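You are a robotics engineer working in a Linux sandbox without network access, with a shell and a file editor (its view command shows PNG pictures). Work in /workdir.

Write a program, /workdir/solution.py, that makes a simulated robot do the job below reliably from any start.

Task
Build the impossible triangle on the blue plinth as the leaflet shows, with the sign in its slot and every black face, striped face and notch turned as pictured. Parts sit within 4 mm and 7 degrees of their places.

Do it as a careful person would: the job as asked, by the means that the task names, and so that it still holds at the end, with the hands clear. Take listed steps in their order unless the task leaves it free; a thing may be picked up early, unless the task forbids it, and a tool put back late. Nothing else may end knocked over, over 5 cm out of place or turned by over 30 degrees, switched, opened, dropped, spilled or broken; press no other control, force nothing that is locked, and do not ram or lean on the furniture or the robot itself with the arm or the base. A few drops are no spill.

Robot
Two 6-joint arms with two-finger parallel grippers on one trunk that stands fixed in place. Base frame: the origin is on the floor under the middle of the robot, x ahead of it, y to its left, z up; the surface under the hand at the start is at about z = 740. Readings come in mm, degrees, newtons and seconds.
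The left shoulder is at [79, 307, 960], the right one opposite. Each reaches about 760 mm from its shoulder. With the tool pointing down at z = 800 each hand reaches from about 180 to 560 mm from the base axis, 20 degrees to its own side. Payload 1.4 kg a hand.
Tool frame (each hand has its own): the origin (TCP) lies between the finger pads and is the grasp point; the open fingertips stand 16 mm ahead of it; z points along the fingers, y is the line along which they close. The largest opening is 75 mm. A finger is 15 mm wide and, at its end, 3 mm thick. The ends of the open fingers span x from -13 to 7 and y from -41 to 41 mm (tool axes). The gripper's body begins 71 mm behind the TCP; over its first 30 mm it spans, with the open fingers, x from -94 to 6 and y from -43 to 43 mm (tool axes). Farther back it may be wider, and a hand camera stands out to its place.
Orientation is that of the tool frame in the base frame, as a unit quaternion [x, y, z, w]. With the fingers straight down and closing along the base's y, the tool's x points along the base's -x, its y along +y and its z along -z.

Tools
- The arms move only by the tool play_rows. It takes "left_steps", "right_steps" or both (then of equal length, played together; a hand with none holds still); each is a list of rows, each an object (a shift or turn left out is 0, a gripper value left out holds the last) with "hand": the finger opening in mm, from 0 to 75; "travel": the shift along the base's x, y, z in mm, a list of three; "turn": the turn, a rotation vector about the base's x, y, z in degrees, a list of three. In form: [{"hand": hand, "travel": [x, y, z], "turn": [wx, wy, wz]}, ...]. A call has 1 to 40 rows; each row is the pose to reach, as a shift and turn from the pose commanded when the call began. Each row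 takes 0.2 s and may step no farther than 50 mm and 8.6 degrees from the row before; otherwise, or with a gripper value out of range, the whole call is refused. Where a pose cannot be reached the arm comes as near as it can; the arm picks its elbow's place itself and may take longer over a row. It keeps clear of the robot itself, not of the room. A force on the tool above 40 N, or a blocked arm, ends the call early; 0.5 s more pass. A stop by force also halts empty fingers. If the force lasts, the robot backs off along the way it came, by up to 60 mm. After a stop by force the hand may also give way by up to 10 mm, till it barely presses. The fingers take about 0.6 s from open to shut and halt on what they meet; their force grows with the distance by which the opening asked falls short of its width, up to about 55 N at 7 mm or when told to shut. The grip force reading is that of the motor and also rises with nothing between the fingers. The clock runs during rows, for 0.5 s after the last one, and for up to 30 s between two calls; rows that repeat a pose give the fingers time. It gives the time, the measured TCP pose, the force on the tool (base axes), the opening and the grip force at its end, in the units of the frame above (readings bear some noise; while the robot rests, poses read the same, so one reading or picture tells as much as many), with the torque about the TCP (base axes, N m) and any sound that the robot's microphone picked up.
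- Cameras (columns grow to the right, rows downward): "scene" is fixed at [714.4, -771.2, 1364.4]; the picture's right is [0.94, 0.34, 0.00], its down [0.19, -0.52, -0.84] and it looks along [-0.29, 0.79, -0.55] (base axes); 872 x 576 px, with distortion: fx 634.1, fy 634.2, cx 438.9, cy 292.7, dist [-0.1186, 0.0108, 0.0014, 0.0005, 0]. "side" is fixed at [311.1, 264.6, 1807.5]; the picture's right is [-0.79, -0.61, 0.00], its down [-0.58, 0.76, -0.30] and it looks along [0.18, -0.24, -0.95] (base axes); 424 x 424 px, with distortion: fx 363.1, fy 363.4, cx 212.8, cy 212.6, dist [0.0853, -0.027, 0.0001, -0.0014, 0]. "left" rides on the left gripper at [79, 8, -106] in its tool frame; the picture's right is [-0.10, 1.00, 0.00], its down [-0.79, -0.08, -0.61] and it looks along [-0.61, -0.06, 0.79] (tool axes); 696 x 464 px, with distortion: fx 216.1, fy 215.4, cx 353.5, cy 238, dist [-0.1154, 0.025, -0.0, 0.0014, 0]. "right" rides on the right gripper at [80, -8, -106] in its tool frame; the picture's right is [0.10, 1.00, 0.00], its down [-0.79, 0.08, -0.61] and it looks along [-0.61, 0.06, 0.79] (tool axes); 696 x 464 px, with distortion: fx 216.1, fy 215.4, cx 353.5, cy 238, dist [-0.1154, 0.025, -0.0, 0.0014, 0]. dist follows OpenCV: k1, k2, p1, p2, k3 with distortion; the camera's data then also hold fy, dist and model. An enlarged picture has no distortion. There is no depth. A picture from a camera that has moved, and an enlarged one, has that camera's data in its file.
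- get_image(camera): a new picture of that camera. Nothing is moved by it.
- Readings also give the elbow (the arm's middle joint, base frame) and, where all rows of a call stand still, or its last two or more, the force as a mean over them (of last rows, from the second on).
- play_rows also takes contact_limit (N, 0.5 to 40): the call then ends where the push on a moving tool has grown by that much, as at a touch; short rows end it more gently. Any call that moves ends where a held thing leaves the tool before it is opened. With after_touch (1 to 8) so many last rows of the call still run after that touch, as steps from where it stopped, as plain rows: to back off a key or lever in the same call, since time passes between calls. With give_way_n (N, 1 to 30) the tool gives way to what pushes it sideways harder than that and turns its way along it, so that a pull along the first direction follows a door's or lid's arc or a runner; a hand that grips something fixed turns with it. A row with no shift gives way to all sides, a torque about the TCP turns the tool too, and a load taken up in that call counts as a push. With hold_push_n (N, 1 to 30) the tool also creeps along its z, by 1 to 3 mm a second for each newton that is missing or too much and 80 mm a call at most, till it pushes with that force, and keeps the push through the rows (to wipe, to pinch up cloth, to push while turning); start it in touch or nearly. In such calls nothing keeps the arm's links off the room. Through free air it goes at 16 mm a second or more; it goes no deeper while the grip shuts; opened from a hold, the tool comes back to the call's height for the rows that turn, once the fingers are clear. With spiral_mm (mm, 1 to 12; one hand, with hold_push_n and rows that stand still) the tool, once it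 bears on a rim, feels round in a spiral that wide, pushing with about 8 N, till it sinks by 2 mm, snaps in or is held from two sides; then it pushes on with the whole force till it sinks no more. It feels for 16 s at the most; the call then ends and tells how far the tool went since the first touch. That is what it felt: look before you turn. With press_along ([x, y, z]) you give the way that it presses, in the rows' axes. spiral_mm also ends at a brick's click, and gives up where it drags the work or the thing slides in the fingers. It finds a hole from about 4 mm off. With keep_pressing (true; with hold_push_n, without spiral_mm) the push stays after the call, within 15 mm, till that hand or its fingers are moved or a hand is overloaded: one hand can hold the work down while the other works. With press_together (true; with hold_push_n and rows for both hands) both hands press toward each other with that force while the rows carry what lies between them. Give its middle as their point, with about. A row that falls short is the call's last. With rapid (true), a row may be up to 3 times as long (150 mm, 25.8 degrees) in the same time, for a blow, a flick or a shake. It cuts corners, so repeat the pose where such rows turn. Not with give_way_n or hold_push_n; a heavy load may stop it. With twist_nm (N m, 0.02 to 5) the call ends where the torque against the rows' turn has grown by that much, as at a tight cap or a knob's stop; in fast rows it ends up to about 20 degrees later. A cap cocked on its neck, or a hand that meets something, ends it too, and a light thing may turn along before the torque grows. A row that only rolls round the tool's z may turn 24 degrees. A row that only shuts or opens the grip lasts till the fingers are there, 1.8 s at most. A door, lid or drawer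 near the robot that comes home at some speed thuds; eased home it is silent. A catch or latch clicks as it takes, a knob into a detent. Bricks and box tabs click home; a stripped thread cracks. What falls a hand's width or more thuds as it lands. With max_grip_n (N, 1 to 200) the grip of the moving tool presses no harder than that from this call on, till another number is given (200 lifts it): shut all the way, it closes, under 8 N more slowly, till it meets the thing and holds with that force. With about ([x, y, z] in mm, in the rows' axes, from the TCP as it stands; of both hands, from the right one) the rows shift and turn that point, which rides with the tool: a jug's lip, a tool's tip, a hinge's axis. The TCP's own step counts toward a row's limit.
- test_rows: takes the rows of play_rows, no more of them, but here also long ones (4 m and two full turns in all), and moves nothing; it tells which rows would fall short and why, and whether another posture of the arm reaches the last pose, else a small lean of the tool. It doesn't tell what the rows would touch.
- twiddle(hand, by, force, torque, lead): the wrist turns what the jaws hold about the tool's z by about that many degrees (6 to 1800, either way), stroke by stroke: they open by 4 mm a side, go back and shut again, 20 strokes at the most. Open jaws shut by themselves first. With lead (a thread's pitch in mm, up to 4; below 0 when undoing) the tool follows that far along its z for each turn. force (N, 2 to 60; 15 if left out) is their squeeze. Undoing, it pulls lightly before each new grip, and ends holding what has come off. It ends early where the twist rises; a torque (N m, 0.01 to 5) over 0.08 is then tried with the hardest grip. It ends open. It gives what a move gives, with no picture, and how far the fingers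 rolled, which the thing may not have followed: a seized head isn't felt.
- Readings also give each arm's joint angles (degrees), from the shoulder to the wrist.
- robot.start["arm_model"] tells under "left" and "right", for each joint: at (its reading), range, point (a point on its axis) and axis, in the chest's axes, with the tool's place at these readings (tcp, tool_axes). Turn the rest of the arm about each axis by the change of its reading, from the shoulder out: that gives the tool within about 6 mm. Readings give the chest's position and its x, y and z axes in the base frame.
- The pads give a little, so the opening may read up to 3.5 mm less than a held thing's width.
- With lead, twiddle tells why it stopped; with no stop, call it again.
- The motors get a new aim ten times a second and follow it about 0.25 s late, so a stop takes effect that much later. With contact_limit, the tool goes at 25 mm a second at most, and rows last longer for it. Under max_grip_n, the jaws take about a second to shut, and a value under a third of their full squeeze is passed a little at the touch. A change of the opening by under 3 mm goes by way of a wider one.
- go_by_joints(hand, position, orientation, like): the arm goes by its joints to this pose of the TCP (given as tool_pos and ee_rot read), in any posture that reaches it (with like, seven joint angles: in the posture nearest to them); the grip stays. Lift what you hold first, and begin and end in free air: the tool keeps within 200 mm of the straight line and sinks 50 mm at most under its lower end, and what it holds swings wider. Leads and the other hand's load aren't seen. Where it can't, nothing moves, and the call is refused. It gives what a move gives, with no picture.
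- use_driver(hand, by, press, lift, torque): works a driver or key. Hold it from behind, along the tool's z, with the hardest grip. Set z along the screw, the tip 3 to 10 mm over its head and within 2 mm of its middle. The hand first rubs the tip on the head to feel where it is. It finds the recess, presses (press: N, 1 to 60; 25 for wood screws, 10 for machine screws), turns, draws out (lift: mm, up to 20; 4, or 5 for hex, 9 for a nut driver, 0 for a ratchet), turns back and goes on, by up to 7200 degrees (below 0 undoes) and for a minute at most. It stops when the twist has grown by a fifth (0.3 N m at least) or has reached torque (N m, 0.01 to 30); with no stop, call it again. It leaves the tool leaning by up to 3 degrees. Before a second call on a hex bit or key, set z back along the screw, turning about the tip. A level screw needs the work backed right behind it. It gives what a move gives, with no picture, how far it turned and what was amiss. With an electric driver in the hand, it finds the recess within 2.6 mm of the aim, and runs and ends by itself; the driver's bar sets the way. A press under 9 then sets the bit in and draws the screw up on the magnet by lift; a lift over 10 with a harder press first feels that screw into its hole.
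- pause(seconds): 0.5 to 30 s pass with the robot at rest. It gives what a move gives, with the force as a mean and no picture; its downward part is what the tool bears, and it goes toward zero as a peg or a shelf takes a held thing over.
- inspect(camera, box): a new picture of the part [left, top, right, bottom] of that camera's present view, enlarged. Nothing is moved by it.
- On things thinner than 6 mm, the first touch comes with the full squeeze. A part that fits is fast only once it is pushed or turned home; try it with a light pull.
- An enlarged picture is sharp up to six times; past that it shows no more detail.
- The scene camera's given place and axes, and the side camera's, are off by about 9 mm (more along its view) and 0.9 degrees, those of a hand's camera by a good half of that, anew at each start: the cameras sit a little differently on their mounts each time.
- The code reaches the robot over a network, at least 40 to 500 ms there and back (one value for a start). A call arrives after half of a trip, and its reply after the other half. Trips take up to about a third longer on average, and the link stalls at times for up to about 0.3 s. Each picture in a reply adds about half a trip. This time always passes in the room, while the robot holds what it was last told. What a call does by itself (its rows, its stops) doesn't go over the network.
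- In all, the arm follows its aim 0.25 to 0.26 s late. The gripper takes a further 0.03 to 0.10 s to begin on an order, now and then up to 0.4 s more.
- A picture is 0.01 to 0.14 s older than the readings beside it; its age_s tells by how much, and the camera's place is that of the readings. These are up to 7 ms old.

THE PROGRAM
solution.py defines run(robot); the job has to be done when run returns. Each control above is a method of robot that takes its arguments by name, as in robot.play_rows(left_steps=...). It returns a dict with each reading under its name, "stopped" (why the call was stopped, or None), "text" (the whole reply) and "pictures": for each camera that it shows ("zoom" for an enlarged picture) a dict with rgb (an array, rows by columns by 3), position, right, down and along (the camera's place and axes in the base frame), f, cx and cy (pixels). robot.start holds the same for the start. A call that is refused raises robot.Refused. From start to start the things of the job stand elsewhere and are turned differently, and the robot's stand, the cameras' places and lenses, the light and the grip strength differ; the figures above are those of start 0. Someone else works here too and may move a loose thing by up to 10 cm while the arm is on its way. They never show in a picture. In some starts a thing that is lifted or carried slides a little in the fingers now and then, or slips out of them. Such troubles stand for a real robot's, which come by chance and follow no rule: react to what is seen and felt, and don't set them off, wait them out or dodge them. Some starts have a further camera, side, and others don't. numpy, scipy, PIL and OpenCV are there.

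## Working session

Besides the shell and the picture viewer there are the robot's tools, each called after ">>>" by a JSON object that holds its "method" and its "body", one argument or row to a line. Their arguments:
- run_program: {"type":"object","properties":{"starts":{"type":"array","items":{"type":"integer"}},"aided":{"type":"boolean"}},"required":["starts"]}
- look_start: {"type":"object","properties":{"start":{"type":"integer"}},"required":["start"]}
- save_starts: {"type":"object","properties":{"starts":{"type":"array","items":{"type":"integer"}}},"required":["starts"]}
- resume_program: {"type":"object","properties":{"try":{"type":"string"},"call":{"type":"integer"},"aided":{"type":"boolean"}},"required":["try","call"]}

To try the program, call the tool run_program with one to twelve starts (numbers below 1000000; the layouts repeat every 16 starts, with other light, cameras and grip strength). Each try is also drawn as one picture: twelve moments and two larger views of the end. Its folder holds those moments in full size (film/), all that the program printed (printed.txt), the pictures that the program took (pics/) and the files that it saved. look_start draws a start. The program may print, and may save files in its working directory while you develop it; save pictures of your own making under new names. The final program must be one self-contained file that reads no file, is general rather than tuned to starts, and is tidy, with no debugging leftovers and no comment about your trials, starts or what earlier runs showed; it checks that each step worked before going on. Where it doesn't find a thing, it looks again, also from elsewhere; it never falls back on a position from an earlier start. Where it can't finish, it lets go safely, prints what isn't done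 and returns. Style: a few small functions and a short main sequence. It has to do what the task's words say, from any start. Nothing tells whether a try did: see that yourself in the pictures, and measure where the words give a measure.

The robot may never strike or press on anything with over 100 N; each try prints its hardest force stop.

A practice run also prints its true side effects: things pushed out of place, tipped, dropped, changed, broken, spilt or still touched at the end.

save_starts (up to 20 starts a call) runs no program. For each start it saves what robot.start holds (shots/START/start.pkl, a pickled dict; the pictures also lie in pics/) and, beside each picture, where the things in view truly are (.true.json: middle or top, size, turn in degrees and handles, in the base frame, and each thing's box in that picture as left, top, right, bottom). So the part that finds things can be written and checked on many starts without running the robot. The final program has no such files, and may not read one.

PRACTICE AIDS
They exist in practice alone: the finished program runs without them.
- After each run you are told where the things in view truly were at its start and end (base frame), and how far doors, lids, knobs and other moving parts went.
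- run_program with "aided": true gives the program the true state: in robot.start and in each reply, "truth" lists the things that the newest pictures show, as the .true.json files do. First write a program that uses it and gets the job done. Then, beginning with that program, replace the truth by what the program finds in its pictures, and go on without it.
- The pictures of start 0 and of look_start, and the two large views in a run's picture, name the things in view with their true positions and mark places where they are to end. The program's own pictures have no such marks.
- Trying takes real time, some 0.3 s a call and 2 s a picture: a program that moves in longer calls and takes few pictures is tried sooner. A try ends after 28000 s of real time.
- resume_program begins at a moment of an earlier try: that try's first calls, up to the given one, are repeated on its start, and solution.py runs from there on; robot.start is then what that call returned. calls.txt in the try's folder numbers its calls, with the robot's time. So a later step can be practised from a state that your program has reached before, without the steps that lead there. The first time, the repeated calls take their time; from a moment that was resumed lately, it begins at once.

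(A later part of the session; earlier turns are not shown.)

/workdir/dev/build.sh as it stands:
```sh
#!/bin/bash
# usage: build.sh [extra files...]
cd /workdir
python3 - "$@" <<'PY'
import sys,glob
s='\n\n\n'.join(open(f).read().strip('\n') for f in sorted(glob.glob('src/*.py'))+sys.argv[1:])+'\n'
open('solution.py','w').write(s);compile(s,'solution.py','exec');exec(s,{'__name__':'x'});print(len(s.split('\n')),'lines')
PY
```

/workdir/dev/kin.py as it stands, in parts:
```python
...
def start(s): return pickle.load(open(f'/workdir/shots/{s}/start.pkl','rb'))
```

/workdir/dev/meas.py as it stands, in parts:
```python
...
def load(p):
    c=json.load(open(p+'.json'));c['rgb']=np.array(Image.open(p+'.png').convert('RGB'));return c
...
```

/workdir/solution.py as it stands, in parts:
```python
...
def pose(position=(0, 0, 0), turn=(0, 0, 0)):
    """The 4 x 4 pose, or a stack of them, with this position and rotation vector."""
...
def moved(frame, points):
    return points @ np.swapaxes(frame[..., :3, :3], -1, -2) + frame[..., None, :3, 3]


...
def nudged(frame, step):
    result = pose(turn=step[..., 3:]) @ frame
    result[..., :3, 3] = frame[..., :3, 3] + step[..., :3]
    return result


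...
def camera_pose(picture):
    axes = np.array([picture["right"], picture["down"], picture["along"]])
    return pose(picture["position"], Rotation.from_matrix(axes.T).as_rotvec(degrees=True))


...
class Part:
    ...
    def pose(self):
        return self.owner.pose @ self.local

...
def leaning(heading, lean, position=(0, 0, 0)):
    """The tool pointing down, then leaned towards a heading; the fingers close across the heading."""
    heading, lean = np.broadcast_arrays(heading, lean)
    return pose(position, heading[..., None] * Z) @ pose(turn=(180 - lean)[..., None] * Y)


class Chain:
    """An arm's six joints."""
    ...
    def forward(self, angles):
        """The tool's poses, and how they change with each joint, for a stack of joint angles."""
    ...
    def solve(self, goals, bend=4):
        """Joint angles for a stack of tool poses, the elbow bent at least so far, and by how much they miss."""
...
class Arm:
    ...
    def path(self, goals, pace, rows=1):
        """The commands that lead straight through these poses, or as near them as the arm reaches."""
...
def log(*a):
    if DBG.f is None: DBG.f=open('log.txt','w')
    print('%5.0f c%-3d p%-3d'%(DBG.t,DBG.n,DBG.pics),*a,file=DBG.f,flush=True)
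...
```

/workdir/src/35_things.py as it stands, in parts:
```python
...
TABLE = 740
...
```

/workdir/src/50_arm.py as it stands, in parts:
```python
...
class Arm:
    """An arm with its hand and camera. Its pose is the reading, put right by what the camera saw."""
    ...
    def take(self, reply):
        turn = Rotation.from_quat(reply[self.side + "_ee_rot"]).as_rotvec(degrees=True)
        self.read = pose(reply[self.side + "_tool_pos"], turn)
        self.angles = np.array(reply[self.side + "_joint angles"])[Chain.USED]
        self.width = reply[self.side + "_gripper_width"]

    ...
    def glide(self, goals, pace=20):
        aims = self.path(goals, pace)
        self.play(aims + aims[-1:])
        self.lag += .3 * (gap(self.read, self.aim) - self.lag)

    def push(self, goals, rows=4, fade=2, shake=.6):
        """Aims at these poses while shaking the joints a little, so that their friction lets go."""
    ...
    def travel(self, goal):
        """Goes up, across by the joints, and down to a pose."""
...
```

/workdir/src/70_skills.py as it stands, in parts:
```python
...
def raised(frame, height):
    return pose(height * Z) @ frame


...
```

View /workdir/start0/pics/000_scene.png

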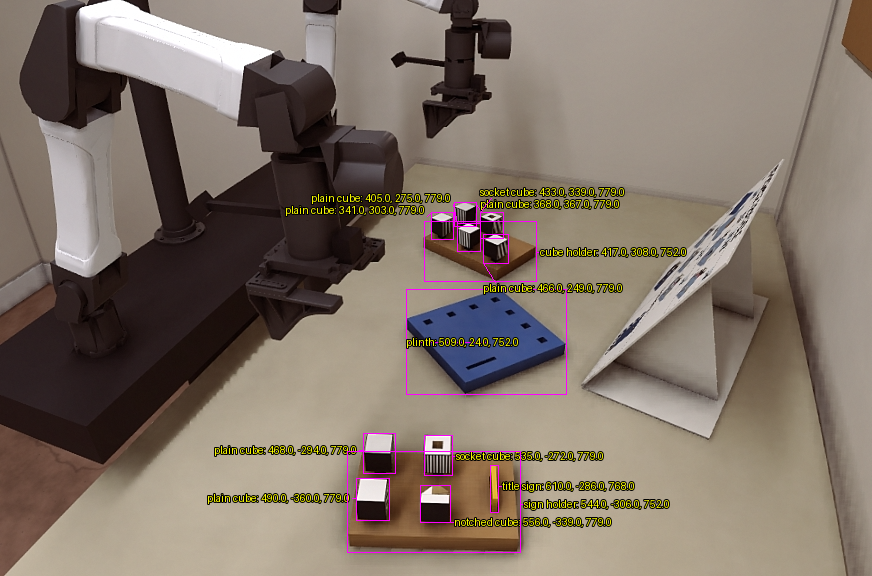

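```bash
cd /workdir && ls runs | tail -8 && dev/L 013_start9 | head -150
```

```text
012_start7
012_start9
013_start0
013_start12
013_start2
013_start6
013_start7
013_start9
 4 c4 p2 GRASP sign right merit -12.1 lean 25 w 6.0 from [551.5 -242.4 768.0] to [48.0 66.0 4.0] cpu 0.3
 14 c8 p4 at part [-0.6 -2.3 -0.7 -0.3 0.2 -0.4]
 16 c10 p5 held 4.9 [-1.2 -0.5 1.0 1.0 -0.1 0.4]
 29 c15 p7 hover corner [-6.5 -2.4 9.1] tilt [6.9 7.1 0.2] lag [-0.6 1.0 -0.3 0.0 -0.1 -0.1]
 31 c17 p8 land corner [-9.9 -0.7 -0.2] tilt [6.8 7.1 1.0] lag [-2.6 0.0 -6.9 -0.3 0.9 -0.1]
 33 c19 p9 slide corner [-5.9 -0.3 -5.2] tilt [7.7 8.4 1.2] lag [-3.7 -10.3 -4.1 -1.7 0.7 -0.4]
 36 c21 p10 right corner [0.8 0.5 -9.5] tilt [-1.1 0.0 0.6] lag [0.9 -4.6 -4.5 -1.8 -0.0 -0.2]
 40 c23 p11 press corner [-0.1 0.3 -14.2] tilt [0.0 1.0 0.2] lag [0.3 -1.3 -8.8 -1.0 0.1 0.0]
 46 c27 p12 placed [-0.1 -0.0 -0.0 0.1 -0.4 0.5]
 46 c27 p12 GRASP socket cube left merit -6.7 lean 10 w 32.0 from [512.5 402.2 792.0] to [66.0 -66.0 28.0] cpu 0.5
 58 c32 p14 at part [0.6 2.8 1.2 -0.2 -0.4 0.1]
 61 c34 p15 at part [1.3 1.8 2.4 0.1 -0.4 0.0]
 64 c36 p16 at part [0.3 0.2 -0.5 0.1 0.1 -0.1]
 66 c38 p17 held 31.6 [-0.1 -0.1 0.5 -0.2 0.1 0.1]
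 78 c43 p19 hover corner [-2.0 -3.3 7.5] tilt [6.8 7.2 -0.3] lag [-0.2 -1.1 0.1 0.0 0.1 -0.1]
 80 c45 p20 land corner [-1.7 -5.6 -0.4] tilt [6.7 7.9 -0.4] lag [-1.7 -0.3 -6.1 0.4 0.8 0.1]
 82 c47 p21 slide corner [-1.3 -5.2 -0.7] tilt [8.2 9.2 -1.0] lag [-3.9 9.5 -7.8 2.0 1.0 0.6]
 85 c49 p22 right corner [0.2 0.5 -8.2] tilt [-0.4 -0.5 -0.2] lag [1.1 5.1 -4.3 1.9 -0.4 0.4]
 89 c51 p23 press corner [-0.2 0.1 -13.6] tilt [0.9 0.9 -0.2] lag [0.9 0.3 -9.0 1.0 -0.1 0.1]
 94 c54 p24 drag [-23.9 3.7 0.0 0.0 0.0 -0.3] [-21.0 2.4 -4.5 1.0 4.0 -0.5] [0.6 -3.1 -0.5 3.5 2.9 -0.1]
 97 c56 p25 drag [0.1 2.5 0.0 0.0 0.0 0.6] [-21.0 3.5 -3.3 1.1 4.1 -0.3] [0.3 -3.2 -0.5 3.7 2.3 0.4]
 100 c58 p26 dragged [0.3 -0.1 0.0 0.0 0.0 0.4] [0.0 -3.3 -4.6 -0.4 0.3 -0.0] [-1.0 -0.3 -0.8 -0.2 0.2 -0.4]
 104 c61 p27 placed [0.2 -0.2 0.3 0.1 -0.1 -0.4]
 104 c61 p27 GRASP plain cube left merit -6.6 lean 10 w 32.0 from [498.7 305.3 792.0] to [-66.0 -66.0 28.0] cpu 0.6
 113 c65 p29 at part [-1.4 -2.0 0.3 0.1 0.1 -0.2]
 115 c67 p30 held 31.3 [-1.0 -0.1 -0.6 0.8 0.0 0.2]
 128 c72 p32 hover corner [-3.0 -3.0 5.4] tilt [6.8 6.8 -0.1] lag [-0.2 0.9 -0.9 -0.0 0.0 0.0]
 131 c74 p33 land corner [-3.8 -4.7 -1.5] tilt [7.0 6.9 0.0] lag [-1.2 0.7 -6.3 0.0 0.2 0.1]
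 133 c76 p34 slide corner [-3.7 -5.0 -1.9] tilt [8.1 8.7 0.7] lag [-11.8 2.5 -8.6 0.6 2.1 -0.4]
 136 c78 p35 right corner [0.5 -2.5 0.3] tilt [-0.3 -0.7 0.5] lag [-7.1 1.1 -11.5 0.3 2.3 -0.1]
 140 c80 p36 press corner [0.4 -3.0 -0.2] tilt [0.4 0.7 -0.3] lag [-2.4 1.2 -23.2 0.5 1.2 0.4]
 144 c82 p37 hover corner [-3.7 -2.0 1.8] tilt [6.8 6.5 0.0] lag [0.8 0.1 2.0 -0.2 -0.4 -0.2]
 147 c84 p38 land corner [-5.1 -6.8 -1.1] tilt [7.1 7.5 0.1] lag [-2.2 0.9 -5.0 0.2 0.3 -0.1]
 149 c86 p39 slide corner [-4.5 -6.4 -1.8] tilt [8.7 9.1 0.5] lag [-13.0 1.3 -6.6 0.4 2.5 -0.4]
 152 c88 p40 right corner [1.0 -1.3 0.3] tilt [0.1 -1.3 0.9] lag [-5.6 -0.4 -9.1 -0.3 2.1 -0.2]
 156 c90 p41 press corner [2.2 -2.7 -0.1] tilt [0.4 0.8 -0.2] lag [-0.5 1.4 -21.3 0.5 1.1 0.4]
 160 c92 p42 hover corner [-2.1 -2.2 1.2] tilt [6.6 6.6 -0.2] lag [2.1 -0.0 4.2 -0.2 -0.7 -0.0]
 163 c94 p43 hover corner [-3.3 -3.2 6.3] tilt [7.1 6.9 -0.1] lag [2.2 -0.4 4.0 -0.3 -0.6 0.1]
 165 c96 p44 land corner [-5.3 -9.7 1.9] tilt [7.5 8.0 -0.1] lag [-2.4 1.2 -4.6 0.2 0.4 0.0]
 168 c98 p45 slide corner [-3.3 -5.0 -2.0] tilt [8.1 9.1 0.4] lag [-9.4 1.4 -3.9 0.3 1.7 -0.2]
 170 c100 p46 right corner [-0.5 -0.0 -2.9] tilt [0.4 -1.2 0.6] lag [-3.5 -2.0 -3.5 -0.9 1.5 -0.3]
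 174 c102 p47 press corner [-0.4 0.1 -14.0] tilt [0.9 0.0 0.1] lag [1.4 -1.7 -5.1 -0.7 0.5 0.2]
 180 c106 p48 placed [-0.1 0.0 0.0 0.1 0.4 -0.2]
 180 c106 p48 GRASP plain cube left merit -8.1 lean 25 w 32.0 from [554.8 346.3 792.0] to [-66.0 66.0 28.0] cpu 0.5
 191 c110 p50 at part [-2.0 -1.5 -2.2 0.4 0.7 -0.2]
 194 c112 p51 at part [0.0 -1.0 1.1 0.2 -0.2 0.1]
 196 c114 p52 held 31.2 [-1.8 -0.1 -0.7 -0.6 -0.1 -0.2]
 207 c119 p54 hover corner [-4.6 -1.5 4.9] tilt [6.9 6.4 -0.1] lag [0.8 -1.2 1.1 -0.1 -0.3 0.1]
 210 c121 p55 land corner [-5.6 -6.0 -0.2] tilt [7.1 8.0 0.0] lag [-1.5 -0.5 -6.5 0.4 0.4 0.1]
 212 c123 p56 slide corner [-4.8 -5.8 -0.9] tilt [8.2 9.7 0.6] lag [-11.5 1.5 -8.6 0.9 2.3 -0.3]
 215 c125 p57 right corner [0.3 0.5 -5.8] tilt [-0.9 -1.0 0.2] lag [-5.1 -0.6 -5.0 0.1 1.8 -0.1]
 218 c127 p58 press corner [-0.3 -0.2 -13.9] tilt [0.1 0.4 -0.2] lag [-0.4 -1.6 -9.3 0.2 0.5 -0.1]
 225 c131 p59 placed [-0.1 -0.4 0.3 -0.5 -0.1 -0.3]
 225 c131 p59 GRASP plain cube left merit -7.3 lean 15 w 32.0 from [456.8 359.2 792.0] to [-66.0 22.0 28.0] cpu 0.3
 233 c135 p61 at part [-0.6 -1.3 -0.4 0.1 -0.1 -0.2]
 235 c137 p62 held 31.4 [0.1 -0.1 -1.1 0.8 0.1 0.5]
 247 c142 p64 hover corner [-4.8 -2.4 5.9] tilt [7.1 6.7 0.1] lag [-0.5 -1.0 -0.3 -0.2 0.1 -0.0]
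 249 c144 p65 land corner [-4.5 -6.0 -0.8] tilt [6.8 7.3 0.6] lag [-1.8 -0.1 -7.7 0.1 0.3 -0.1]
 251 c146 p66 slide corner [-4.4 -5.5 -1.2] tilt [8.1 9.3 1.0] lag [-11.0 2.2 -9.4 0.9 2.5 -0.2]
 254 c148 p67 right corner [0.7 0.1 -8.5] tilt [-1.3 -0.3 0.2] lag [-5.6 -1.5 -4.1 -0.1 1.5 0.0]
 258 c150 p68 press corner [0.5 -0.3 -13.8] tilt [-0.3 1.0 -0.1] lag [0.4 -1.7 -10.4 0.1 0.4 0.1]
 264 c154 p69 placed [-0.1 -1.5 2.0 0.2 -0.1 0.1]
 264 c154 p69 GRASP plain cube left merit -8.8 lean 30 w 32.0 from [609.0 384.3 792.0] to [-66.0 -22.0 28.0] cpu 0.2
 273 c158 p71 at part [-0.3 -0.8 -3.7 0.2 0.5 -0.4]
 276 c160 p72 at part [-0.7 0.9 -1.8 -0.2 0.3 -0.0]
 278 c162 p73 held 31.1 [1.1 2.4 0.5 1.8 -0.2 3.0]
 290 c167 p75 hover corner [-3.2 -0.6 3.6] tilt [6.9 6.1 -0.5] lag [0.7 -2.1 0.3 -0.1 -0.1 -0.2]
 292 c169 p76 land corner [-4.9 -7.5 -0.8] tilt [7.0 7.8 -0.5] lag [-2.4 0.5 -6.9 -0.1 0.4 0.1]
 295 c171 p77 slide corner [-5.1 -7.9 -1.0] tilt [8.2 9.8 0.6] lag [-13.3 1.7 -9.5 1.0 2.5 -0.6]
 297 c173 p78 right corner [1.3 -4.1 -0.0] tilt [-1.1 -0.4 -0.3] lag [-7.9 1.5 -11.7 0.5 2.4 0.1]
 301 c175 p79 press corner [-1.9 -13.3 -0.4] tilt [-0.2 1.1 -0.6] lag [-10.0 5.5 -23.3 2.1 2.6 -0.1]
 306 c177 p80 hover corner [-5.0 0.6 -0.8] tilt [6.3 5.4 -0.8] lag [1.7 -2.2 4.9 -0.2 -0.6 0.0]
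 309 c179 p81 hover corner [-4.4 -3.8 4.8] tilt [7.1 7.0 0.1] lag [1.1 -2.4 4.7 -0.2 -0.4 -0.1]
 311 c181 p82 land corner [-5.7 -7.7 0.2] tilt [7.7 8.2 0.5] lag [-1.2 -1.0 -3.1 0.0 0.3 -0.3]
 314 c183 p83 slide corner [-3.1 -3.9 -1.5] tilt [8.2 9.0 0.5] lag [-8.4 0.3 -4.3 0.4 1.5 -0.1]
 316 c185 p84 right corner [0.4 -0.4 -1.8] tilt [-0.5 -0.9 0.6] lag [-4.6 -2.5 -5.7 -0.3 1.5 -0.3]
 320 c187 p85 press corner [-0.1 -0.1 -13.9] tilt [0.1 0.2 0.2] lag [1.5 -1.5 -5.2 -0.0 -0.0 0.1]
 326 c191 p86 placed [-0.3 0.0 0.4 0.8 0.1 0.1]
 326 c191 p86 GRASP plain cube right merit -8.1 lean 20 w 32.0 from [453.5 -345.2 792.0] to [-22.0 -66.0 28.0] cpu 0.3
 339 c196 p88 at part [-1.6 -1.9 -1.3 0.1 0.2 0.3]
 342 c198 p89 at part [1.2 -1.3 2.4 -0.1 -0.1 -0.1]
 345 c200 p90 at part [1.6 -1.1 1.2 -0.1 -0.5 0.1]
 346 c202 p91 held 31.1 [-2.1 0.1 -0.6 -0.4 -0.6 -0.0]
 359 c207 p93 hover corner [-2.2 -0.8 6.3] tilt [6.9 6.8 -0.0] lag [-0.1 1.7 0.2 0.2 -0.2 0.1]
 362 c209 p94 hover corner [-3.4 -2.4 4.4] tilt [6.9 6.9 0.1] lag [-0.2 1.3 2.2 0.1 0.0 -0.1]
 364 c211 p95 land corner [-6.3 -2.6 -1.1] tilt [7.4 6.8 -0.4] lag [-1.8 -0.1 -4.8 -0.2 0.2 -0.0]
 366 c213 p96 slide corner [-3.6 -1.4 -1.7] tilt [8.8 7.8 0.1] lag [-2.0 -8.2 -6.0 -1.5 0.5 -0.3]
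 369 c215 p97 right corner [0.0 0.1 -8.5] tilt [-0.9 -0.5 -0.4] lag [0.8 -5.0 -3.3 -1.7 -0.1 -0.2]
 373 c217 p98 press corner [-0.7 -0.1 -13.8] tilt [0.9 1.0 -0.4] lag [0.3 0.3 -7.8 -0.8 -0.3 -0.0]
 379 c221 p99 placed [-0.1 0.1 0.6 -0.1 0.6 -0.2]
 379 c221 p99 GRASP plain cube right merit -7.1 lean 10 w 32.0 from [416.0 -286.5 792.0] to [22.0 -66.0 28.0] cpu 0.3
 389 c225 p101 at part [0.5 -0.9 -1.5 -0.1 -0.1 0.4]
 391 c227 p102 held 31.2 [-1.0 -0.0 1.6 -0.1 -0.6 -0.2]
 403 c232 p104 hover corner [-1.3 -1.8 6.0] tilt [6.5 6.9 0.2] lag [-0.5 1.7 -0.0 0.1 0.0 -0.0]
 405 c234 p105 land corner [-5.6 -2.1 -1.2] tilt [7.8 7.3 0.7] lag [-1.7 0.3 -6.0 -0.3 0.5 -0.1]
 407 c236 p106 slide corner [-5.5 -2.0 -1.4] tilt [9.0 8.8 1.1] lag [-3.2 -9.6 -7.9 -2.0 0.5 -0.4]
 410 c238 p107 right corner [-2.6 0.6 -0.5] tilt [-0.0 -0.4 0.3] lag [-1.0 -6.2 -13.5 -2.2 0.4 -0.4]
 414 c240 p108 press corner [-3.1 0.6 -0.6] tilt [1.2 0.8 0.2] lag [-1.3 -1.0 -22.2 -1.1 0.6 -0.1]
 418 c242 p109 hover corner [-0.9 -3.9 1.7] tilt [6.3 7.1 -0.0] lag [1.5 1.5 5.1 0.3 -0.4 0.0]
 421 c244 p110 hover corner [-1.9 -2.4 5.6] tilt [6.7 6.9 -0.0] lag [1.0 2.7 5.0 0.6 -0.4 0.0]
 424 c246 p111 land corner [-6.6 -2.7 0.5] tilt [8.1 7.0 0.4] lag [-0.8 0.3 -3.0 -0.1 0.4 -0.0]
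 426 c248 p112 slide corner [-3.7 -2.5 -1.6] tilt [8.7 8.6 0.8] lag [-0.9 -7.7 -2.8 -1.3 0.1 -0.2]
 429 c250 p113 right corner [0.2 6.8 -0.1] tilt [-0.3 -1.0 -0.1] lag [-1.0 -1.0 -8.5 -1.2 0.2 -0.2]
 433 c252 p114 press corner [-2.1 5.6 -0.3] tilt [1.3 -0.3 0.1] lag [-2.6 3.8 -17.5 -0.1 0.9 0.1]
 437 c254 p115 hover corner [-2.3 -5.3 5.9] tilt [6.6 7.2 0.2] lag [1.0 2.2 5.7 0.6 -0.6 0.1]
 440 c256 p116 land corner [-6.7 -3.9 1.6] tilt [7.8 7.2 0.4] lag [-0.2 -0.2 -3.0 0.0 0.1 -0.1]
 442 c258 p117 slide corner [-3.7 -1.3 -1.5] tilt [8.8 8.9 0.8] lag [-1.2 -7.8 -1.8 -1.5 -0.1 -0.3]
 444 c260 p118 right corner [-0.2 7.8 -0.1] tilt [-0.1 -1.1 -0.1] lag [-1.6 -0.3 -7.6 -1.2 0.2 -0.2]
 448 c262 p119 press corner [-2.1 6.2 -0.2] tilt [1.2 -0.5 -0.1] lag [-3.2 3.9 -17.0 0.1 0.8 0.2]
 453 c264 p120 hover corner [-3.0 -4.4 7.4] tilt [7.0 7.2 0.2] lag [0.5 2.5 5.7 0.4 -0.4 0.1]
 455 c266 p121 land corner [-6.3 -4.2 0.8] tilt [7.9 7.4 0.7] lag [0.0 0.3 -2.2 -0.2 0.1 -0.1]
 457 c268 p122 slide corner [-3.4 -0.4 -1.5] tilt [8.7 8.8 0.9] lag [-1.8 -7.1 -1.8 -1.4 0.1 -0.3]
 460 c270 p123 right corner [0.1 7.2 0.1] tilt [-0.4 -1.1 0.0] lag [-1.5 -0.8 -7.5 -1.0 0.1 -0.2]
 464 c272 p124 press corner [-3.0 6.6 -0.2] tilt [1.5 -0.6 -0.0] lag [-3.6 3.8 -16.7 -0.0 1.0 0.2]
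 468 c274 p125 hover corner [-2.5 -3.7 5.5] tilt [6.8 6.5 1.1] lag [0.7 2.9 7.1 0.7 -0.4 0.1]
 471 c276 p126 land corner [-6.5 -4.8 0.6] tilt [7.9 7.5 0.0] lag [-0.4 0.3 -0.2 0.1 0.5 -0.4]
 473 c278 p127 slide corner [-0.2 -0.9 -4.2] tilt [8.1 9.2 0.0] lag [0.1 -5.3 2.6 -0.9 -0.1 -0.4]
 476 c280 p128 right corner [0.0 6.0 -0.1] tilt [-0.3 -0.6 -1.1] lag [-0.8 -1.0 -5.7 -1.0 0.1 0.0]
 480 c282 p129 press corner [-2.0 5.4 -0.3] tilt [1.3 0.1 -0.8] lag [-3.1 4.4 -15.1 -0.1 0.7 0.1]
 484 c283 p129 Traceback (most recent call last):
 File "solution.py", line 814, in run
 try: _run(Spy(robot));log('END');print('ran to end, robot time',DBG.t,'real %.0f cpu %.0f'%(time.time()-t,time.process_time()))
 ~~~~^^^^^^^^^^^^
 File "solution.py", line 754, in run
 plug_in(grasp, plinth)
 ~~~~~~~^^^^^^^^^^^^^^^
 File "solution.py", line 705, in plug_in
 raise Trouble(f"the {kind.name} does not go in")
<run_path>.Trouble: the plain cube does not go in
```

```bash
cd /workdir && ls runs/013_start9 && head -c 600 runs/013_start9/calls.txt; cat dev/kin.py | head -30; cat > dev/ratio.py <<'E'
import sys,re,pickle,glob;sys.path.insert(0,'dev')
from kin import start
exec(open('solution.py').read())
rows=[]
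for d in sorted(glob.glob('runs/01[23]_start*')):
    s=int(d.split('start')[1]);S=start(s%16);side=None
    for l in open(d+'/log.txt'):
        if 'GRASP' in l: side='left' if ' left ' in l else 'right';lean=float(re.search(r'lean (\d+)',l)[1]);cube='cube' in l
        m=re.search(r'p(\d+) +(land|slide|right|press) +corner \[(.*?)\] tilt \[(.*?)\] lag \[(.*?)\]',l)
        if not m or not cube: continue
        c,t,lag=(np.array(m[i].split(),float) for i in(3,4,5))
        if c[2]<-2.2 or c[2]>.5: continue
        p=pickle.load(open(f'{d}/d/{int(m[1]):03d}.pic','rb'))
        T0=pose(S[side+'_tool_pos'],Rotation.from_quat(S[side+'_ee_rot']).as_rotvec(degrees=True))
        read=camera_pose(p)@inv(inv(T0)@camera_pose(S['pictures'][side]));ch=Chain(S,side)
        q,miss=ch.solve(np.array([read,nudged(read,lag)]))
        if miss.max()>.1 or q[0,2]<35: continue
        J=ch.forward(q[:1])[1][0]
        tip=moved(read@inv(leaning(0,lean,(0,0,4))),np.array([[0,0,-42.]]))[0]-read[:3,3]
        Jt=np.degrees(J[:3])+np.cross(J[3:].T,tip).T
        rows.append((d[-8:],side,m[2],q[1]-q[0],Jt/1000))
print(len(rows))
from scipy.optimize import least_squares
db=np.array([.25,.6,.3,.25,.25,.25])
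def res(x,show=False):
    K=np.exp([x[0],np.log(80),x[1],x[2],x[3],np.log(10)]);out=[]
    for n,side,st,dq,Jt in rows:
        A=np.degrees(Jt.T/K[:,None]);off=np.array([0,x[4],x[5],x[6],0,0])
        F=np.linalg.lstsq(A/db[:,None],(dq-off)/db,rcond=None)[0];r=(dq-off-A@F)/db;out+=list(r[:5])
        if show: print(n,side,st,dq.round(2),'F',F,'mu %.2f'%(norm(F[:2])/-F[2]),r)
    return np.array(out)
r=least_squares(res,[*np.log([80,80,20,10]),0,0,0]);print(np.exp(r.x[:4]),r.x[4:],np.sqrt(np.diag(inv(r.jac.T@r.jac)))*100,np.std(r.fun))
rows=rows[-45:];res(r.x,1)
E
python3 dev/ratio.py
```

```text
calls.txt
d
film
film.png
log.txt
pics
printed.txt
solution.py
1 1.5 s play_rows
2 1.7 s inspect
3 4.4 s play_rows
4 4.6 s inspect
5 9.9 s play_rows
6 10.1 s inspect
7 14.0 s play_rows
8 14.2 s inspect
9 16.1 s play_rows
10 16.3 s inspect
11 19.3 s play_rows
12 24.6 s play_rows
13 24.8 s inspect
14 28.7 s play_rows
15 28.9 s inspect
16 30.9 s play_rows
17 31.2 s inspect
18 33.3 s play_rows
19 33.5 s inspect
20 35.9 s play_rows
21 36.1 s inspect
22 39.8 s play_rows
23 40.0 s inspect
24 42.0 s play_rows
25 43.7 s play_rows
26 45.6 s play_rows
27 45.8 s inspect
28 50.8 s play_rows
29 54.1 s play_rows
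30 54.3 s inspect
31 58.2 s play_rows
32 58.4 s inspect
33import numpy as np,pickle,json
from scipy.spatial.transform import Rotation as Rot
import cv2
def rot(v): return cv2.Rodrigues(np.asarray(v,float))[0]
def rotvec(R): return cv2.Rodrigues(R)[0].ravel()
def down(h,pitch=0):
    return rot([0,0,np.radians(h)])@rot([0,-np.radians(pitch),0])@np.diag([-1.,1,-1])
class Kin:
    def __init__(s,start,side):
        m=start['arm_model'][side];k=[0,1,3,4,5,6]
        C=np.array(start['chest axes']).T;c=np.array(start['chest position'])
        s.q0=np.radians(m['at'])[k];s.lim=np.radians(m['range'])[k]
        s.pt=np.array(m['point'])[k]@C.T+c;s.ax=np.array(m['axis'])[k]@C.T
        s.ax/=np.linalg.norm(s.ax,axis=1)[:,None]
        s.p0=C@m['tcp']+c;s.R0=C@np.array(m['tool_axes']).T
    def fk(s,q,jac=False):
        R=np.eye(3);t=np.zeros(3);A=[];P=[]
        for a,p,d in zip(s.ax,s.pt,q-s.q0):
            A.append(R@a);P.append(R@p+t)
            r=rot(a*d);t=t+R@(p-r@p);R=R@r
        p=R@s.p0+t;R=R@s.R0
        if jac:
            A=np.array(A);return p,R,np.vstack([np.cross(A,p-np.array(P)).T,A.T])
        return p,R
    def ik(s,p,R,q=None):
        q=np.radians([0,45,60,40,90,0.]) if q is None else q.copy()
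        W=np.array([1,1,1,200,200,200.])
        for i in range(60):
            a,B,J=s.fk(q,True);e=np.r_[p-a,rotvec(R@B.T)]*W
            if np.linalg.norm(e)<.2:break
68
[ 41.5   0.0  11.2   2.0] [ 1.2  1.7 -0.8] [   41.8  1955.7    21.1    66.0    15.5   513.9    47.5] 0.689038843020185
3_start6 left slide [-0.1  0.9  0.7 -0.3  1.0 -0.3] F [-0.1  0.4  0.5] mu -0.91 [ 0.1 -0.4  0.0  0.1 -0.0 -1.1]
3_start6 left slide [-0.2 -0.2  0.9 -0.2  1.1 -0.3] F [-0.2  0.5  0.7] mu -0.85 [-0.2 -2.0  0.0 -0.1 -0.1 -1.3]
3_start6 left slide [-0.3  0.1  1.0 -0.3  0.3 -0.4] F [-0.2  0.3  0.5] mu -0.77 [-0.7 -1.7  0.0 -0.1 -0.2 -1.6]
3_start6 left slide [-0.3 -0.0  0.5  0.4  1.1 -0.2] F [-0.5  0.9  1.4] mu -0.78 [-0.0 -1.5  0.0 -0.1 -0.1 -1.2]
3_start6 left slide [-0.3  0.5  0.3 -0.2  1.0 -0.3] F [-0.2  0.5  0.6] mu -0.85 [-0.5 -0.9  0.0 -0.1 -0.1 -1.1]
3_start9 left land [ 0.1  1.0 -0.5  0.3 -0.1  0.2] F [-0.7  0.7  1.3] mu -0.76 [ 0.8  0.2 -0.0  0.1  0.1  0.9]
3_start9 left slide [-0.3  0.4  0.7  0.8  1.1 -0.1] F [-0.9  1.3  2.0] mu -0.80 [ 0.1 -0.5  0.0 -0.1 -0.0 -0.2]
3_start9 left land [-0.0  0.6  0.7 -1.0 -0.1  0.1] F [ 0.2 -0.1 -0.3] mu 0.65 [-0.2 -1.2  0.0 -0.1 -0.0  0.1]
3_start9 left slide [ 0.3  0.3  1.3  0.5 -0.5 -0.0] F [-1.2  0.4  1.9] mu -0.66 [ 0.7 -0.8  0.0  0.1  0.1  0.9]
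3_start9 left right [-0.0  1.6  0.0  0.5 -0.7 -0.1] F [-0.8  0.3  1.4] mu -0.60 [-0.2  1.2 -0.0  0.2 -0.0  0.6]
3_start9 left press [-0.0  2.9  0.7 -2.2 -0.1  0.4] F [ 0.9 -0.6 -1.8] mu 0.61 [-0.3  2.2 -0.0  0.3 -0.0  0.3]
3_start9 left land [ 0.0  0.4  0.7 -0.7  0.0 -0.1] F [-0.1  0.1  0.2] mu -0.66 [ 0.2 -1.3  0.0 -0.2  0.0 -0.1]
3_start9 left slide [ 0.3  0.2  0.9  1.3 -0.8  0.2] F [-2.0  0.7  3.1] mu -0.67 [ 0.8 -0.6  0.0  0.3  0.1  2.3]
3_start9 left right [-0.1  1.4 -0.2  0.5 -1.2 -0.2] F [-0.8  0.3  1.4] mu -0.60 [-0.7  0.9 -0.0  0.1 -0.1 -0.1]
3_start9 left press [-0.1  3.0  0.1 -1.8 -0.0  0.2] F [ 0.7 -0.4 -1.3] mu 0.61 [-0.7  2.4 -0.0  0.3 -0.1  0.1]
3_start9 left slide [ 0.2 -0.1  0.8  1.0 -0.5  0.2] F [-1.6  0.6  2.6] mu -0.67 [ 0.5 -1.2  0.0  0.2  0.1  2.0]
3_start9 left land [ 0.2  0.8 -0.1 -0.1  0.3  0.2] F [-0.8  0.4  0.9] mu -0.95 [ 0.7 -0.3  0.0 -0.1  0.1  0.5]
3_start9 left slide [ 0.4  0.1  0.7  1.5 -0.3  0.4] F [-3.2  1.5  3.7] mu -0.95 [ 0.4 -0.2  0.0 -0.1  0.1  0.7]
3_start9 left land [ 0.1  0.6  0.7 -1.0 -0.1  0.0] F [ 0.2 -0.1 -0.2] mu 0.84 [ 0.4 -1.1  0.0 -0.2  0.1  0.1]
3_start9 left slide [ 0.3  0.6  0.4  1.6 -0.5  0.3] F [-2.6  1.0  3.3] mu -0.85 [-0.3  0.3 -0.0  0.0  0.0  0.7]
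3_start9 left land [ 0.0  0.7  0.7 -1.1 -0.1  0.3] F [ 0.4 -0.3 -0.7] mu 0.78 [ 0.0 -1.1  0.0 -0.4  0.1  1.1]
3_start9 left slide [ 0.5  0.1  0.9  1.6 -0.3  0.2] F [-5.7  2.8  8.0] mu -0.79 [ 1.3  1.1 -0.0  0.4  0.1 -0.6]
3_start9 left right [ 0.1  1.3  0.1  0.9 -0.5  0.5] F [-1.8  1.1  2.8] mu -0.75 [ 0.7  1.2 -0.0  0.1  0.1  1.1]
3_start9 left press [ 0.2  2.5  0.6  0.3  0.7 -0.3] F [-1.0  0.8  1.6] mu -0.79 [ 1.5  2.8 -0.0  0.8  0.1 -1.4]
3_start9 left land [ 0.1  0.4  0.0 -0.2 -0.2 -0.1] F [-1.5  0.7  2.1] mu -0.80 [ 0.1 -0.5  0.0 -0.1 -0.0 -0.6]
3_start9 left slide [ 0.4 -0.2  0.6  1.1 -0.1  0.5] F [-5.5  2.7  7.7] mu -0.79 [ 1.0  0.5 -0.0 -0.0  0.2  1.0]
3_start9 left right [ 0.2  0.8 -0.3  0.6 -0.9  0.4] F [-1.6  0.9  2.5] mu -0.74 [ 0.8  0.3 -0.0  0.0  0.1  0.9]
3_start9 right land [ 0.1  0.4  0.4 -0.5  0.1  0.1] F [-0.2 -0.3  0.4] mu -0.85 [ 0.7 -1.2  0.0 -0.1  0.1  0.5]
3_start9 right slide [-0.3  0.1  0.9  0.5  0.7 -0.3] F [-0.8 -1.4  1.9] mu -0.86 [ 0.0 -1.1  0.0 -0.2 -0.1 -1.1]
3_start9 right land [ 0.1  0.8 -0.0 -0.2 -0.1  0.3] F [-0.3 -0.4  0.6] mu -0.73 [ 0.7 -0.4 -0.0  0.0  0.1  1.0]
3_start9 right slide [-0.2  0.2  1.2  0.3  1.1 -0.1] F [-0.4 -1.0  1.4] mu -0.79 [ 0.3 -1.1  0.0 -0.1  0.0 -0.3]
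3_start9 right right [-0.0  1.7 -0.0  0.2  1.2  0.2] F [-0.3 -0.6  0.9] mu -0.73 [ 0.5  1.3 -0.0  0.1  0.1  1.1]
3_start9 right press [ 0.1  2.6  0.3 -1.8  0.3  0.2] F [ 0.5  0.5 -1.0] mu 0.70 [ 0.6  2.0 -0.0  0.2  0.1  0.7]
3_start9 right land [ 0.0  0.5 -0.2  0.0 -0.2  0.1] F [-0.4 -0.6  1.0] mu -0.74 [ 0.3 -0.8  0.0 -0.1  0.0  0.3]
3_start9 right slide [-0.3 -0.2  0.9  0.4  0.8 -0.4] F [-0.5 -1.1  1.5] mu -0.77 [-0.3 -1.8  0.0 -0.2 -0.1 -1.3]
3_start9 right right [ 0.2  1.4 -0.6  0.2  0.7  0.3] F [-0.4 -0.5  0.9] mu -0.70 [ 1.2  0.7 -0.0  0.1  0.2  1.4]
3_start9 right press [ 0.3  2.4 -0.2 -1.4 -0.5  0.3] F [ 0.3  0.4 -0.7] mu 0.71 [ 1.0  1.6 -0.0  0.2  0.2  1.2]
3_start9 right slide [-0.2 -0.4  0.9  0.5  1.1 -0.2] F [-0.5 -1.2  1.6] mu -0.78 [ 0.4 -2.1  0.0 -0.2  0.0 -0.8]
3_start9 right right [ 0.3  1.4 -0.7  0.4  0.8  0.4] F [-0.5 -0.6  1.1] mu -0.69 [ 1.6  0.7 -0.0  0.1  0.3  1.9]
3_start9 right press [ 0.4  2.0  0.3 -1.9 -0.6  0.3] F [ 0.4  0.6 -1.1] mu 0.70 [ 1.2  0.9 -0.0  0.1  0.2  1.0]
3_start9 right slide [-0.1 -0.3  0.8  0.6  0.9 -0.1] F [-0.6 -1.2  1.8] mu -0.77 [ 0.5 -1.9  0.0 -0.2  0.0 -0.4]
3_start9 right right [ 0.3  1.0 -0.1 -0.1  0.7  0.4] F [-0.2 -0.4  0.7] mu -0.70 [ 1.3 -0.0  0.0  0.0  0.2  1.6]
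3_start9 right press [ 0.4  2.1  0.0 -1.5 -0.7  0.3] F [ 0.3  0.5 -0.7] mu 0.72 [ 1.1  1.2 -0.0  0.1  0.2  1.0]
3_start9 right right [ 0.2  1.0 -0.5  0.3  0.6  0.1] F [-0.4 -0.6  1.0] mu -0.69 [ 1.1  0.0 -0.0  0.0  0.1  0.6]
3_start9 right press [ 0.5  2.0 -0.2 -1.3 -0.4  0.5] F [ 0.2  0.3 -0.5] mu 0.71 [ 1.7  1.2 -0.0  0.1  0.3  1.7]
```

```bash
cd /workdir && cat > dev/stiff.py <<'E'
import pickle
def run(robot):
    arm=Arm(robot,'right');arm.opening=0;out=[]
    for lean,p in((10,(380,-130,TABLE+16)),):
        base=leaning(30,lean,p);arm.travel(raised(base,40));arm.push([raised(base,-12)]);base=arm.read.copy();arm.lag*=0
        q0=arm.chain.solve(base[None])[0];J=arm.chain.forward(q0)[1][0]
        Jt=(np.degrees(J[:3])+np.cross(J[3:].T,base[:3,2]*16).T)/1000
        for F in[(0,0,-8),(0,0,-20),(6,3,-20),(0,0,-20),(-6,-3,-20),(0,0,-20),(-2.5,5,-20),(0,0,-20),(2.5,-5,-20),(0,0,-20),(0,0,-8),(0,0,-3)]:
            q=q0+np.degrees(Jt.T@F/[80,80,80,20,10,10])
            try: arm.push([arm.chain.forward(q)[0][0]],fade=7,shake=1.)
            except Trouble as e: print(e)
            r=robot.pause(seconds=.5);arm.take(r)
            out.append((F,arm.aim,arm.read,arm.angles,r['right_force'],r['right_ft_torque']))
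        arm.glide([raised(base,60)])
    pickle.dump((out,robot.start['arm_model']),open('stiff.pkl','wb'))
E
dev/build.sh dev/stiff.py
```

```text
779 lines
```

>>> {"method": "run_program", "body": {
  "starts": [0]
}}

```text
start 0: the program ran to its end; ended at 63 s after 27 calls; force stops 0; side effects: none; picture: runs/014_start0/film.png
truly, at the start (base frame, mm): plinth middle [509.0, 24.0, 752.0], turned -131.0 degrees; plain cube middle [341.0, 303.0, 779.0], turned -113.0 degrees; socket cube middle [535.0, -272.0, 779.0], turned 18.0 degrees; plain cube middle [368.0, 367.0, 779.0], turned -23.0 degrees; plain cube middle [468.0, -294.0, 779.0], turned -72.0 degrees; plain cube middle [405.0, 275.0, 779.0], turned -23.0 degrees; plain cube middle [490.0, -360.0, 779.0], turned -72.0 degrees; plain cube middle [466.0, 249.0, 779.0], turned -113.0 degrees; socket cube middle [433.0, 339.0, 779.0], turned -113.0 degrees; notched cube middle [556.0, -339.0, 779.0], turned -72.0 degrees; title sign middle [610.0, -286.0, 768.0], turned -72.0 degrees; cube holder middle [417.0, 308.0, 752.0], turned -113.0 degrees; sign holder middle [544.0, -306.0, 752.0], turned -72.0 degrees
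truly, at the end (base frame, mm): plinth middle [509.0, 24.0, 752.0], turned -131.0 degrees; plain cube middle [341.0, 303.0, 779.0], turned -113.0 degrees; socket cube middle [535.0, -272.0, 779.0], turned 18.0 degrees; plain cube middle [368.0, 367.0, 779.0], turned -23.0 degrees; plain cube middle [468.0, -294.0, 779.0], turned -72.0 degrees; plain cube middle [405.0, 275.0, 779.0], turned -23.0 degrees; plain cube middle [490.0, -360.0, 779.0], turned -72.0 degrees; plain cube middle [466.0, 249.0, 779.0], turned -113.0 degrees; socket cube middle [433.0, 339.0, 779.0], turned -113.0 degrees; notched cube middle [556.0, -339.0, 779.0], turned -72.0 degrees; title sign middle [610.0, -286.0, 768.0], turned -72.0 degrees; sign holder middle [544.0, -306.0, 752.0], turned -72.0 degrees; cube holder middle [417.0, 308.0, 752.0], turned -113.0 degrees
```

```bash
cd /workdir && cat > dev/ratio.py <<'E'
import sys,re,pickle,glob;sys.path.insert(0,'dev')
from kin import start
exec(open('solution.py').read())
np.set_printoptions(precision=2, suppress=True, linewidth=220, floatmode='fixed', sign=' ')
out,_=pickle.load(open('runs/014_start0/stiff.pkl','rb'));ch=Chain(start(0),'right');rows=[]
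for F,aim,read,ang,f,t in out:
    q=ch.solve(np.array([read,aim]))[0];J=ch.forward(q[:1])[1][0];Jt=(np.degrees(J[:3])+np.cross(J[3:].T,read[:3,2]*16).T)/1000
    print(F,q[1]-q[0],(read[:3,3]+16*read[:3,2]).round(1),f);rows.append((q[1]-q[0],Jt))
from scipy.optimize import least_squares
db=np.array([.25,.6,.3,.25,.25,.25])
def res(x,show=False):
    K=np.exp([np.log(80),np.log(80),x[0],x[1],x[2],np.log(10)]);o=[]
    for dq,Jt in rows:
        A=np.degrees(Jt.T/K[:,None]);off=np.array([0,x[3],0,0,0,0])
        F=np.linalg.lstsq(A/db[:,None],(dq-off)/db,rcond=None)[0];r=(dq-off-A@F)/db;o+=list(r[:5])
        if show: print(F,r)
    return np.array(o)
r=least_squares(res,[*np.log([80,20,10]),0]);print(np.exp(r.x[:3]),r.x[3:]);res(r.x,1)
E
python3 dev/ratio.py
```

```text
(0, 0, -8) [-0.02  2.06  0.97  0.15 -0.07 -0.00] [ 385.20 -127.70  739.80] [1.1, 0.0, 8.2]
(0, 0, -20) [-0.04  4.78  2.86 -0.15 -0.06  0.10] [ 384.10 -127.80  739.00] [-1.7, -0.2, 19.7]
(6, 3, -20) [-0.05  3.63  1.07 -5.22  0.09 -0.09] [ 385.40 -127.30  739.30] [-4.2, -1.8, 16.5]
(0, 0, -20) [-0.04  4.94  2.62  0.12 -0.24 -0.11] [ 384.30 -128.20  739.20] [-1.2, -1.0, 20.4]
(-6, -3, -20) [-0.13  6.07  4.14  4.74 -0.59 -0.02] [ 379.30 -130.50  737.80] [3.3, 1.2, 22.7]
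(0, 0, -20) [-0.13  5.16  2.22  0.55 -0.19 -0.10] [ 383.80 -127.60  739.20] [-1.0, -0.1, 19.1]
(-2.5, 5, -20) [ 1.41  4.99  2.48  0.04 -4.99  1.64] [ 382.50 -125.30  739.30] [2.2, -3.5, 19.7]
(0, 0, -20) [ 0.09  5.01  2.56  0.17  0.01  0.10] [ 384.40 -128.30  739.40] [0.5, 0.6, 18.7]
(2.5, -5, -20) [-1.29  4.88  2.80  0.10  5.18 -1.37] [ 385.70 -130.70  739.10] [-2.2, 5.4, 21.5]
(0, 0, -20) [ 0.05  4.84  2.84 -0.17  0.05 -0.05] [ 384.20 -127.90  739.30] [0.1, -1.0, 20.5]
(0, 0, -8) [ 0.10  1.98  1.13 -0.10  0.22 -0.02] [ 384.90 -127.70  739.80] [-0.1, 0.1, 7.4]
(0, 0, -3) [ 0.08  0.87  0.27  0.10  0.21  0.06] [ 385.30 -127.50  740.10] [-1.0, -0.8, 1.4]
[ 73.07   9.15   9.96] [ 0.39]
[ 0.01  0.01 -6.60] [-0.07  0.04 -0.03  0.00 -0.03 -0.06]
[  0.22   0.06 -19.07] [-0.09 -0.53  0.45 -0.06  0.07  0.37]
[  3.04   1.41 -14.96] [-0.02  0.04 -0.04  0.01 -0.03 -0.12]
[  0.10   0.08 -18.20] [-0.18  0.07 -0.07  0.01 -0.19 -0.59]
[ -2.75  -1.21 -21.61] [-0.75 -0.14  0.10 -0.01 -0.33 -0.61]
[ -0.06  -0.04 -16.67] [-0.51  1.01 -0.89  0.11 -0.24 -0.48]
[ -2.22   4.51 -17.81] [ 0.34  0.32 -0.27  0.02  0.49  1.70]
[  0.13   0.00 -18.04] [ 0.41  0.24 -0.20  0.02  0.20  0.42]
[  2.56  -4.59 -18.77] [ 0.36 -0.28  0.25 -0.03 -0.02 -0.46]
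[  0.27   0.02 -19.12] [ 0.32 -0.45  0.38 -0.05  0.05 -0.11]
[ 0.21 -0.10 -7.31] [ 0.61 -0.36  0.32 -0.04  0.17  0.10]
[ 0.05 -0.15 -1.81] [ 0.48  0.03 -0.02  0.00  0.22  0.40]
```

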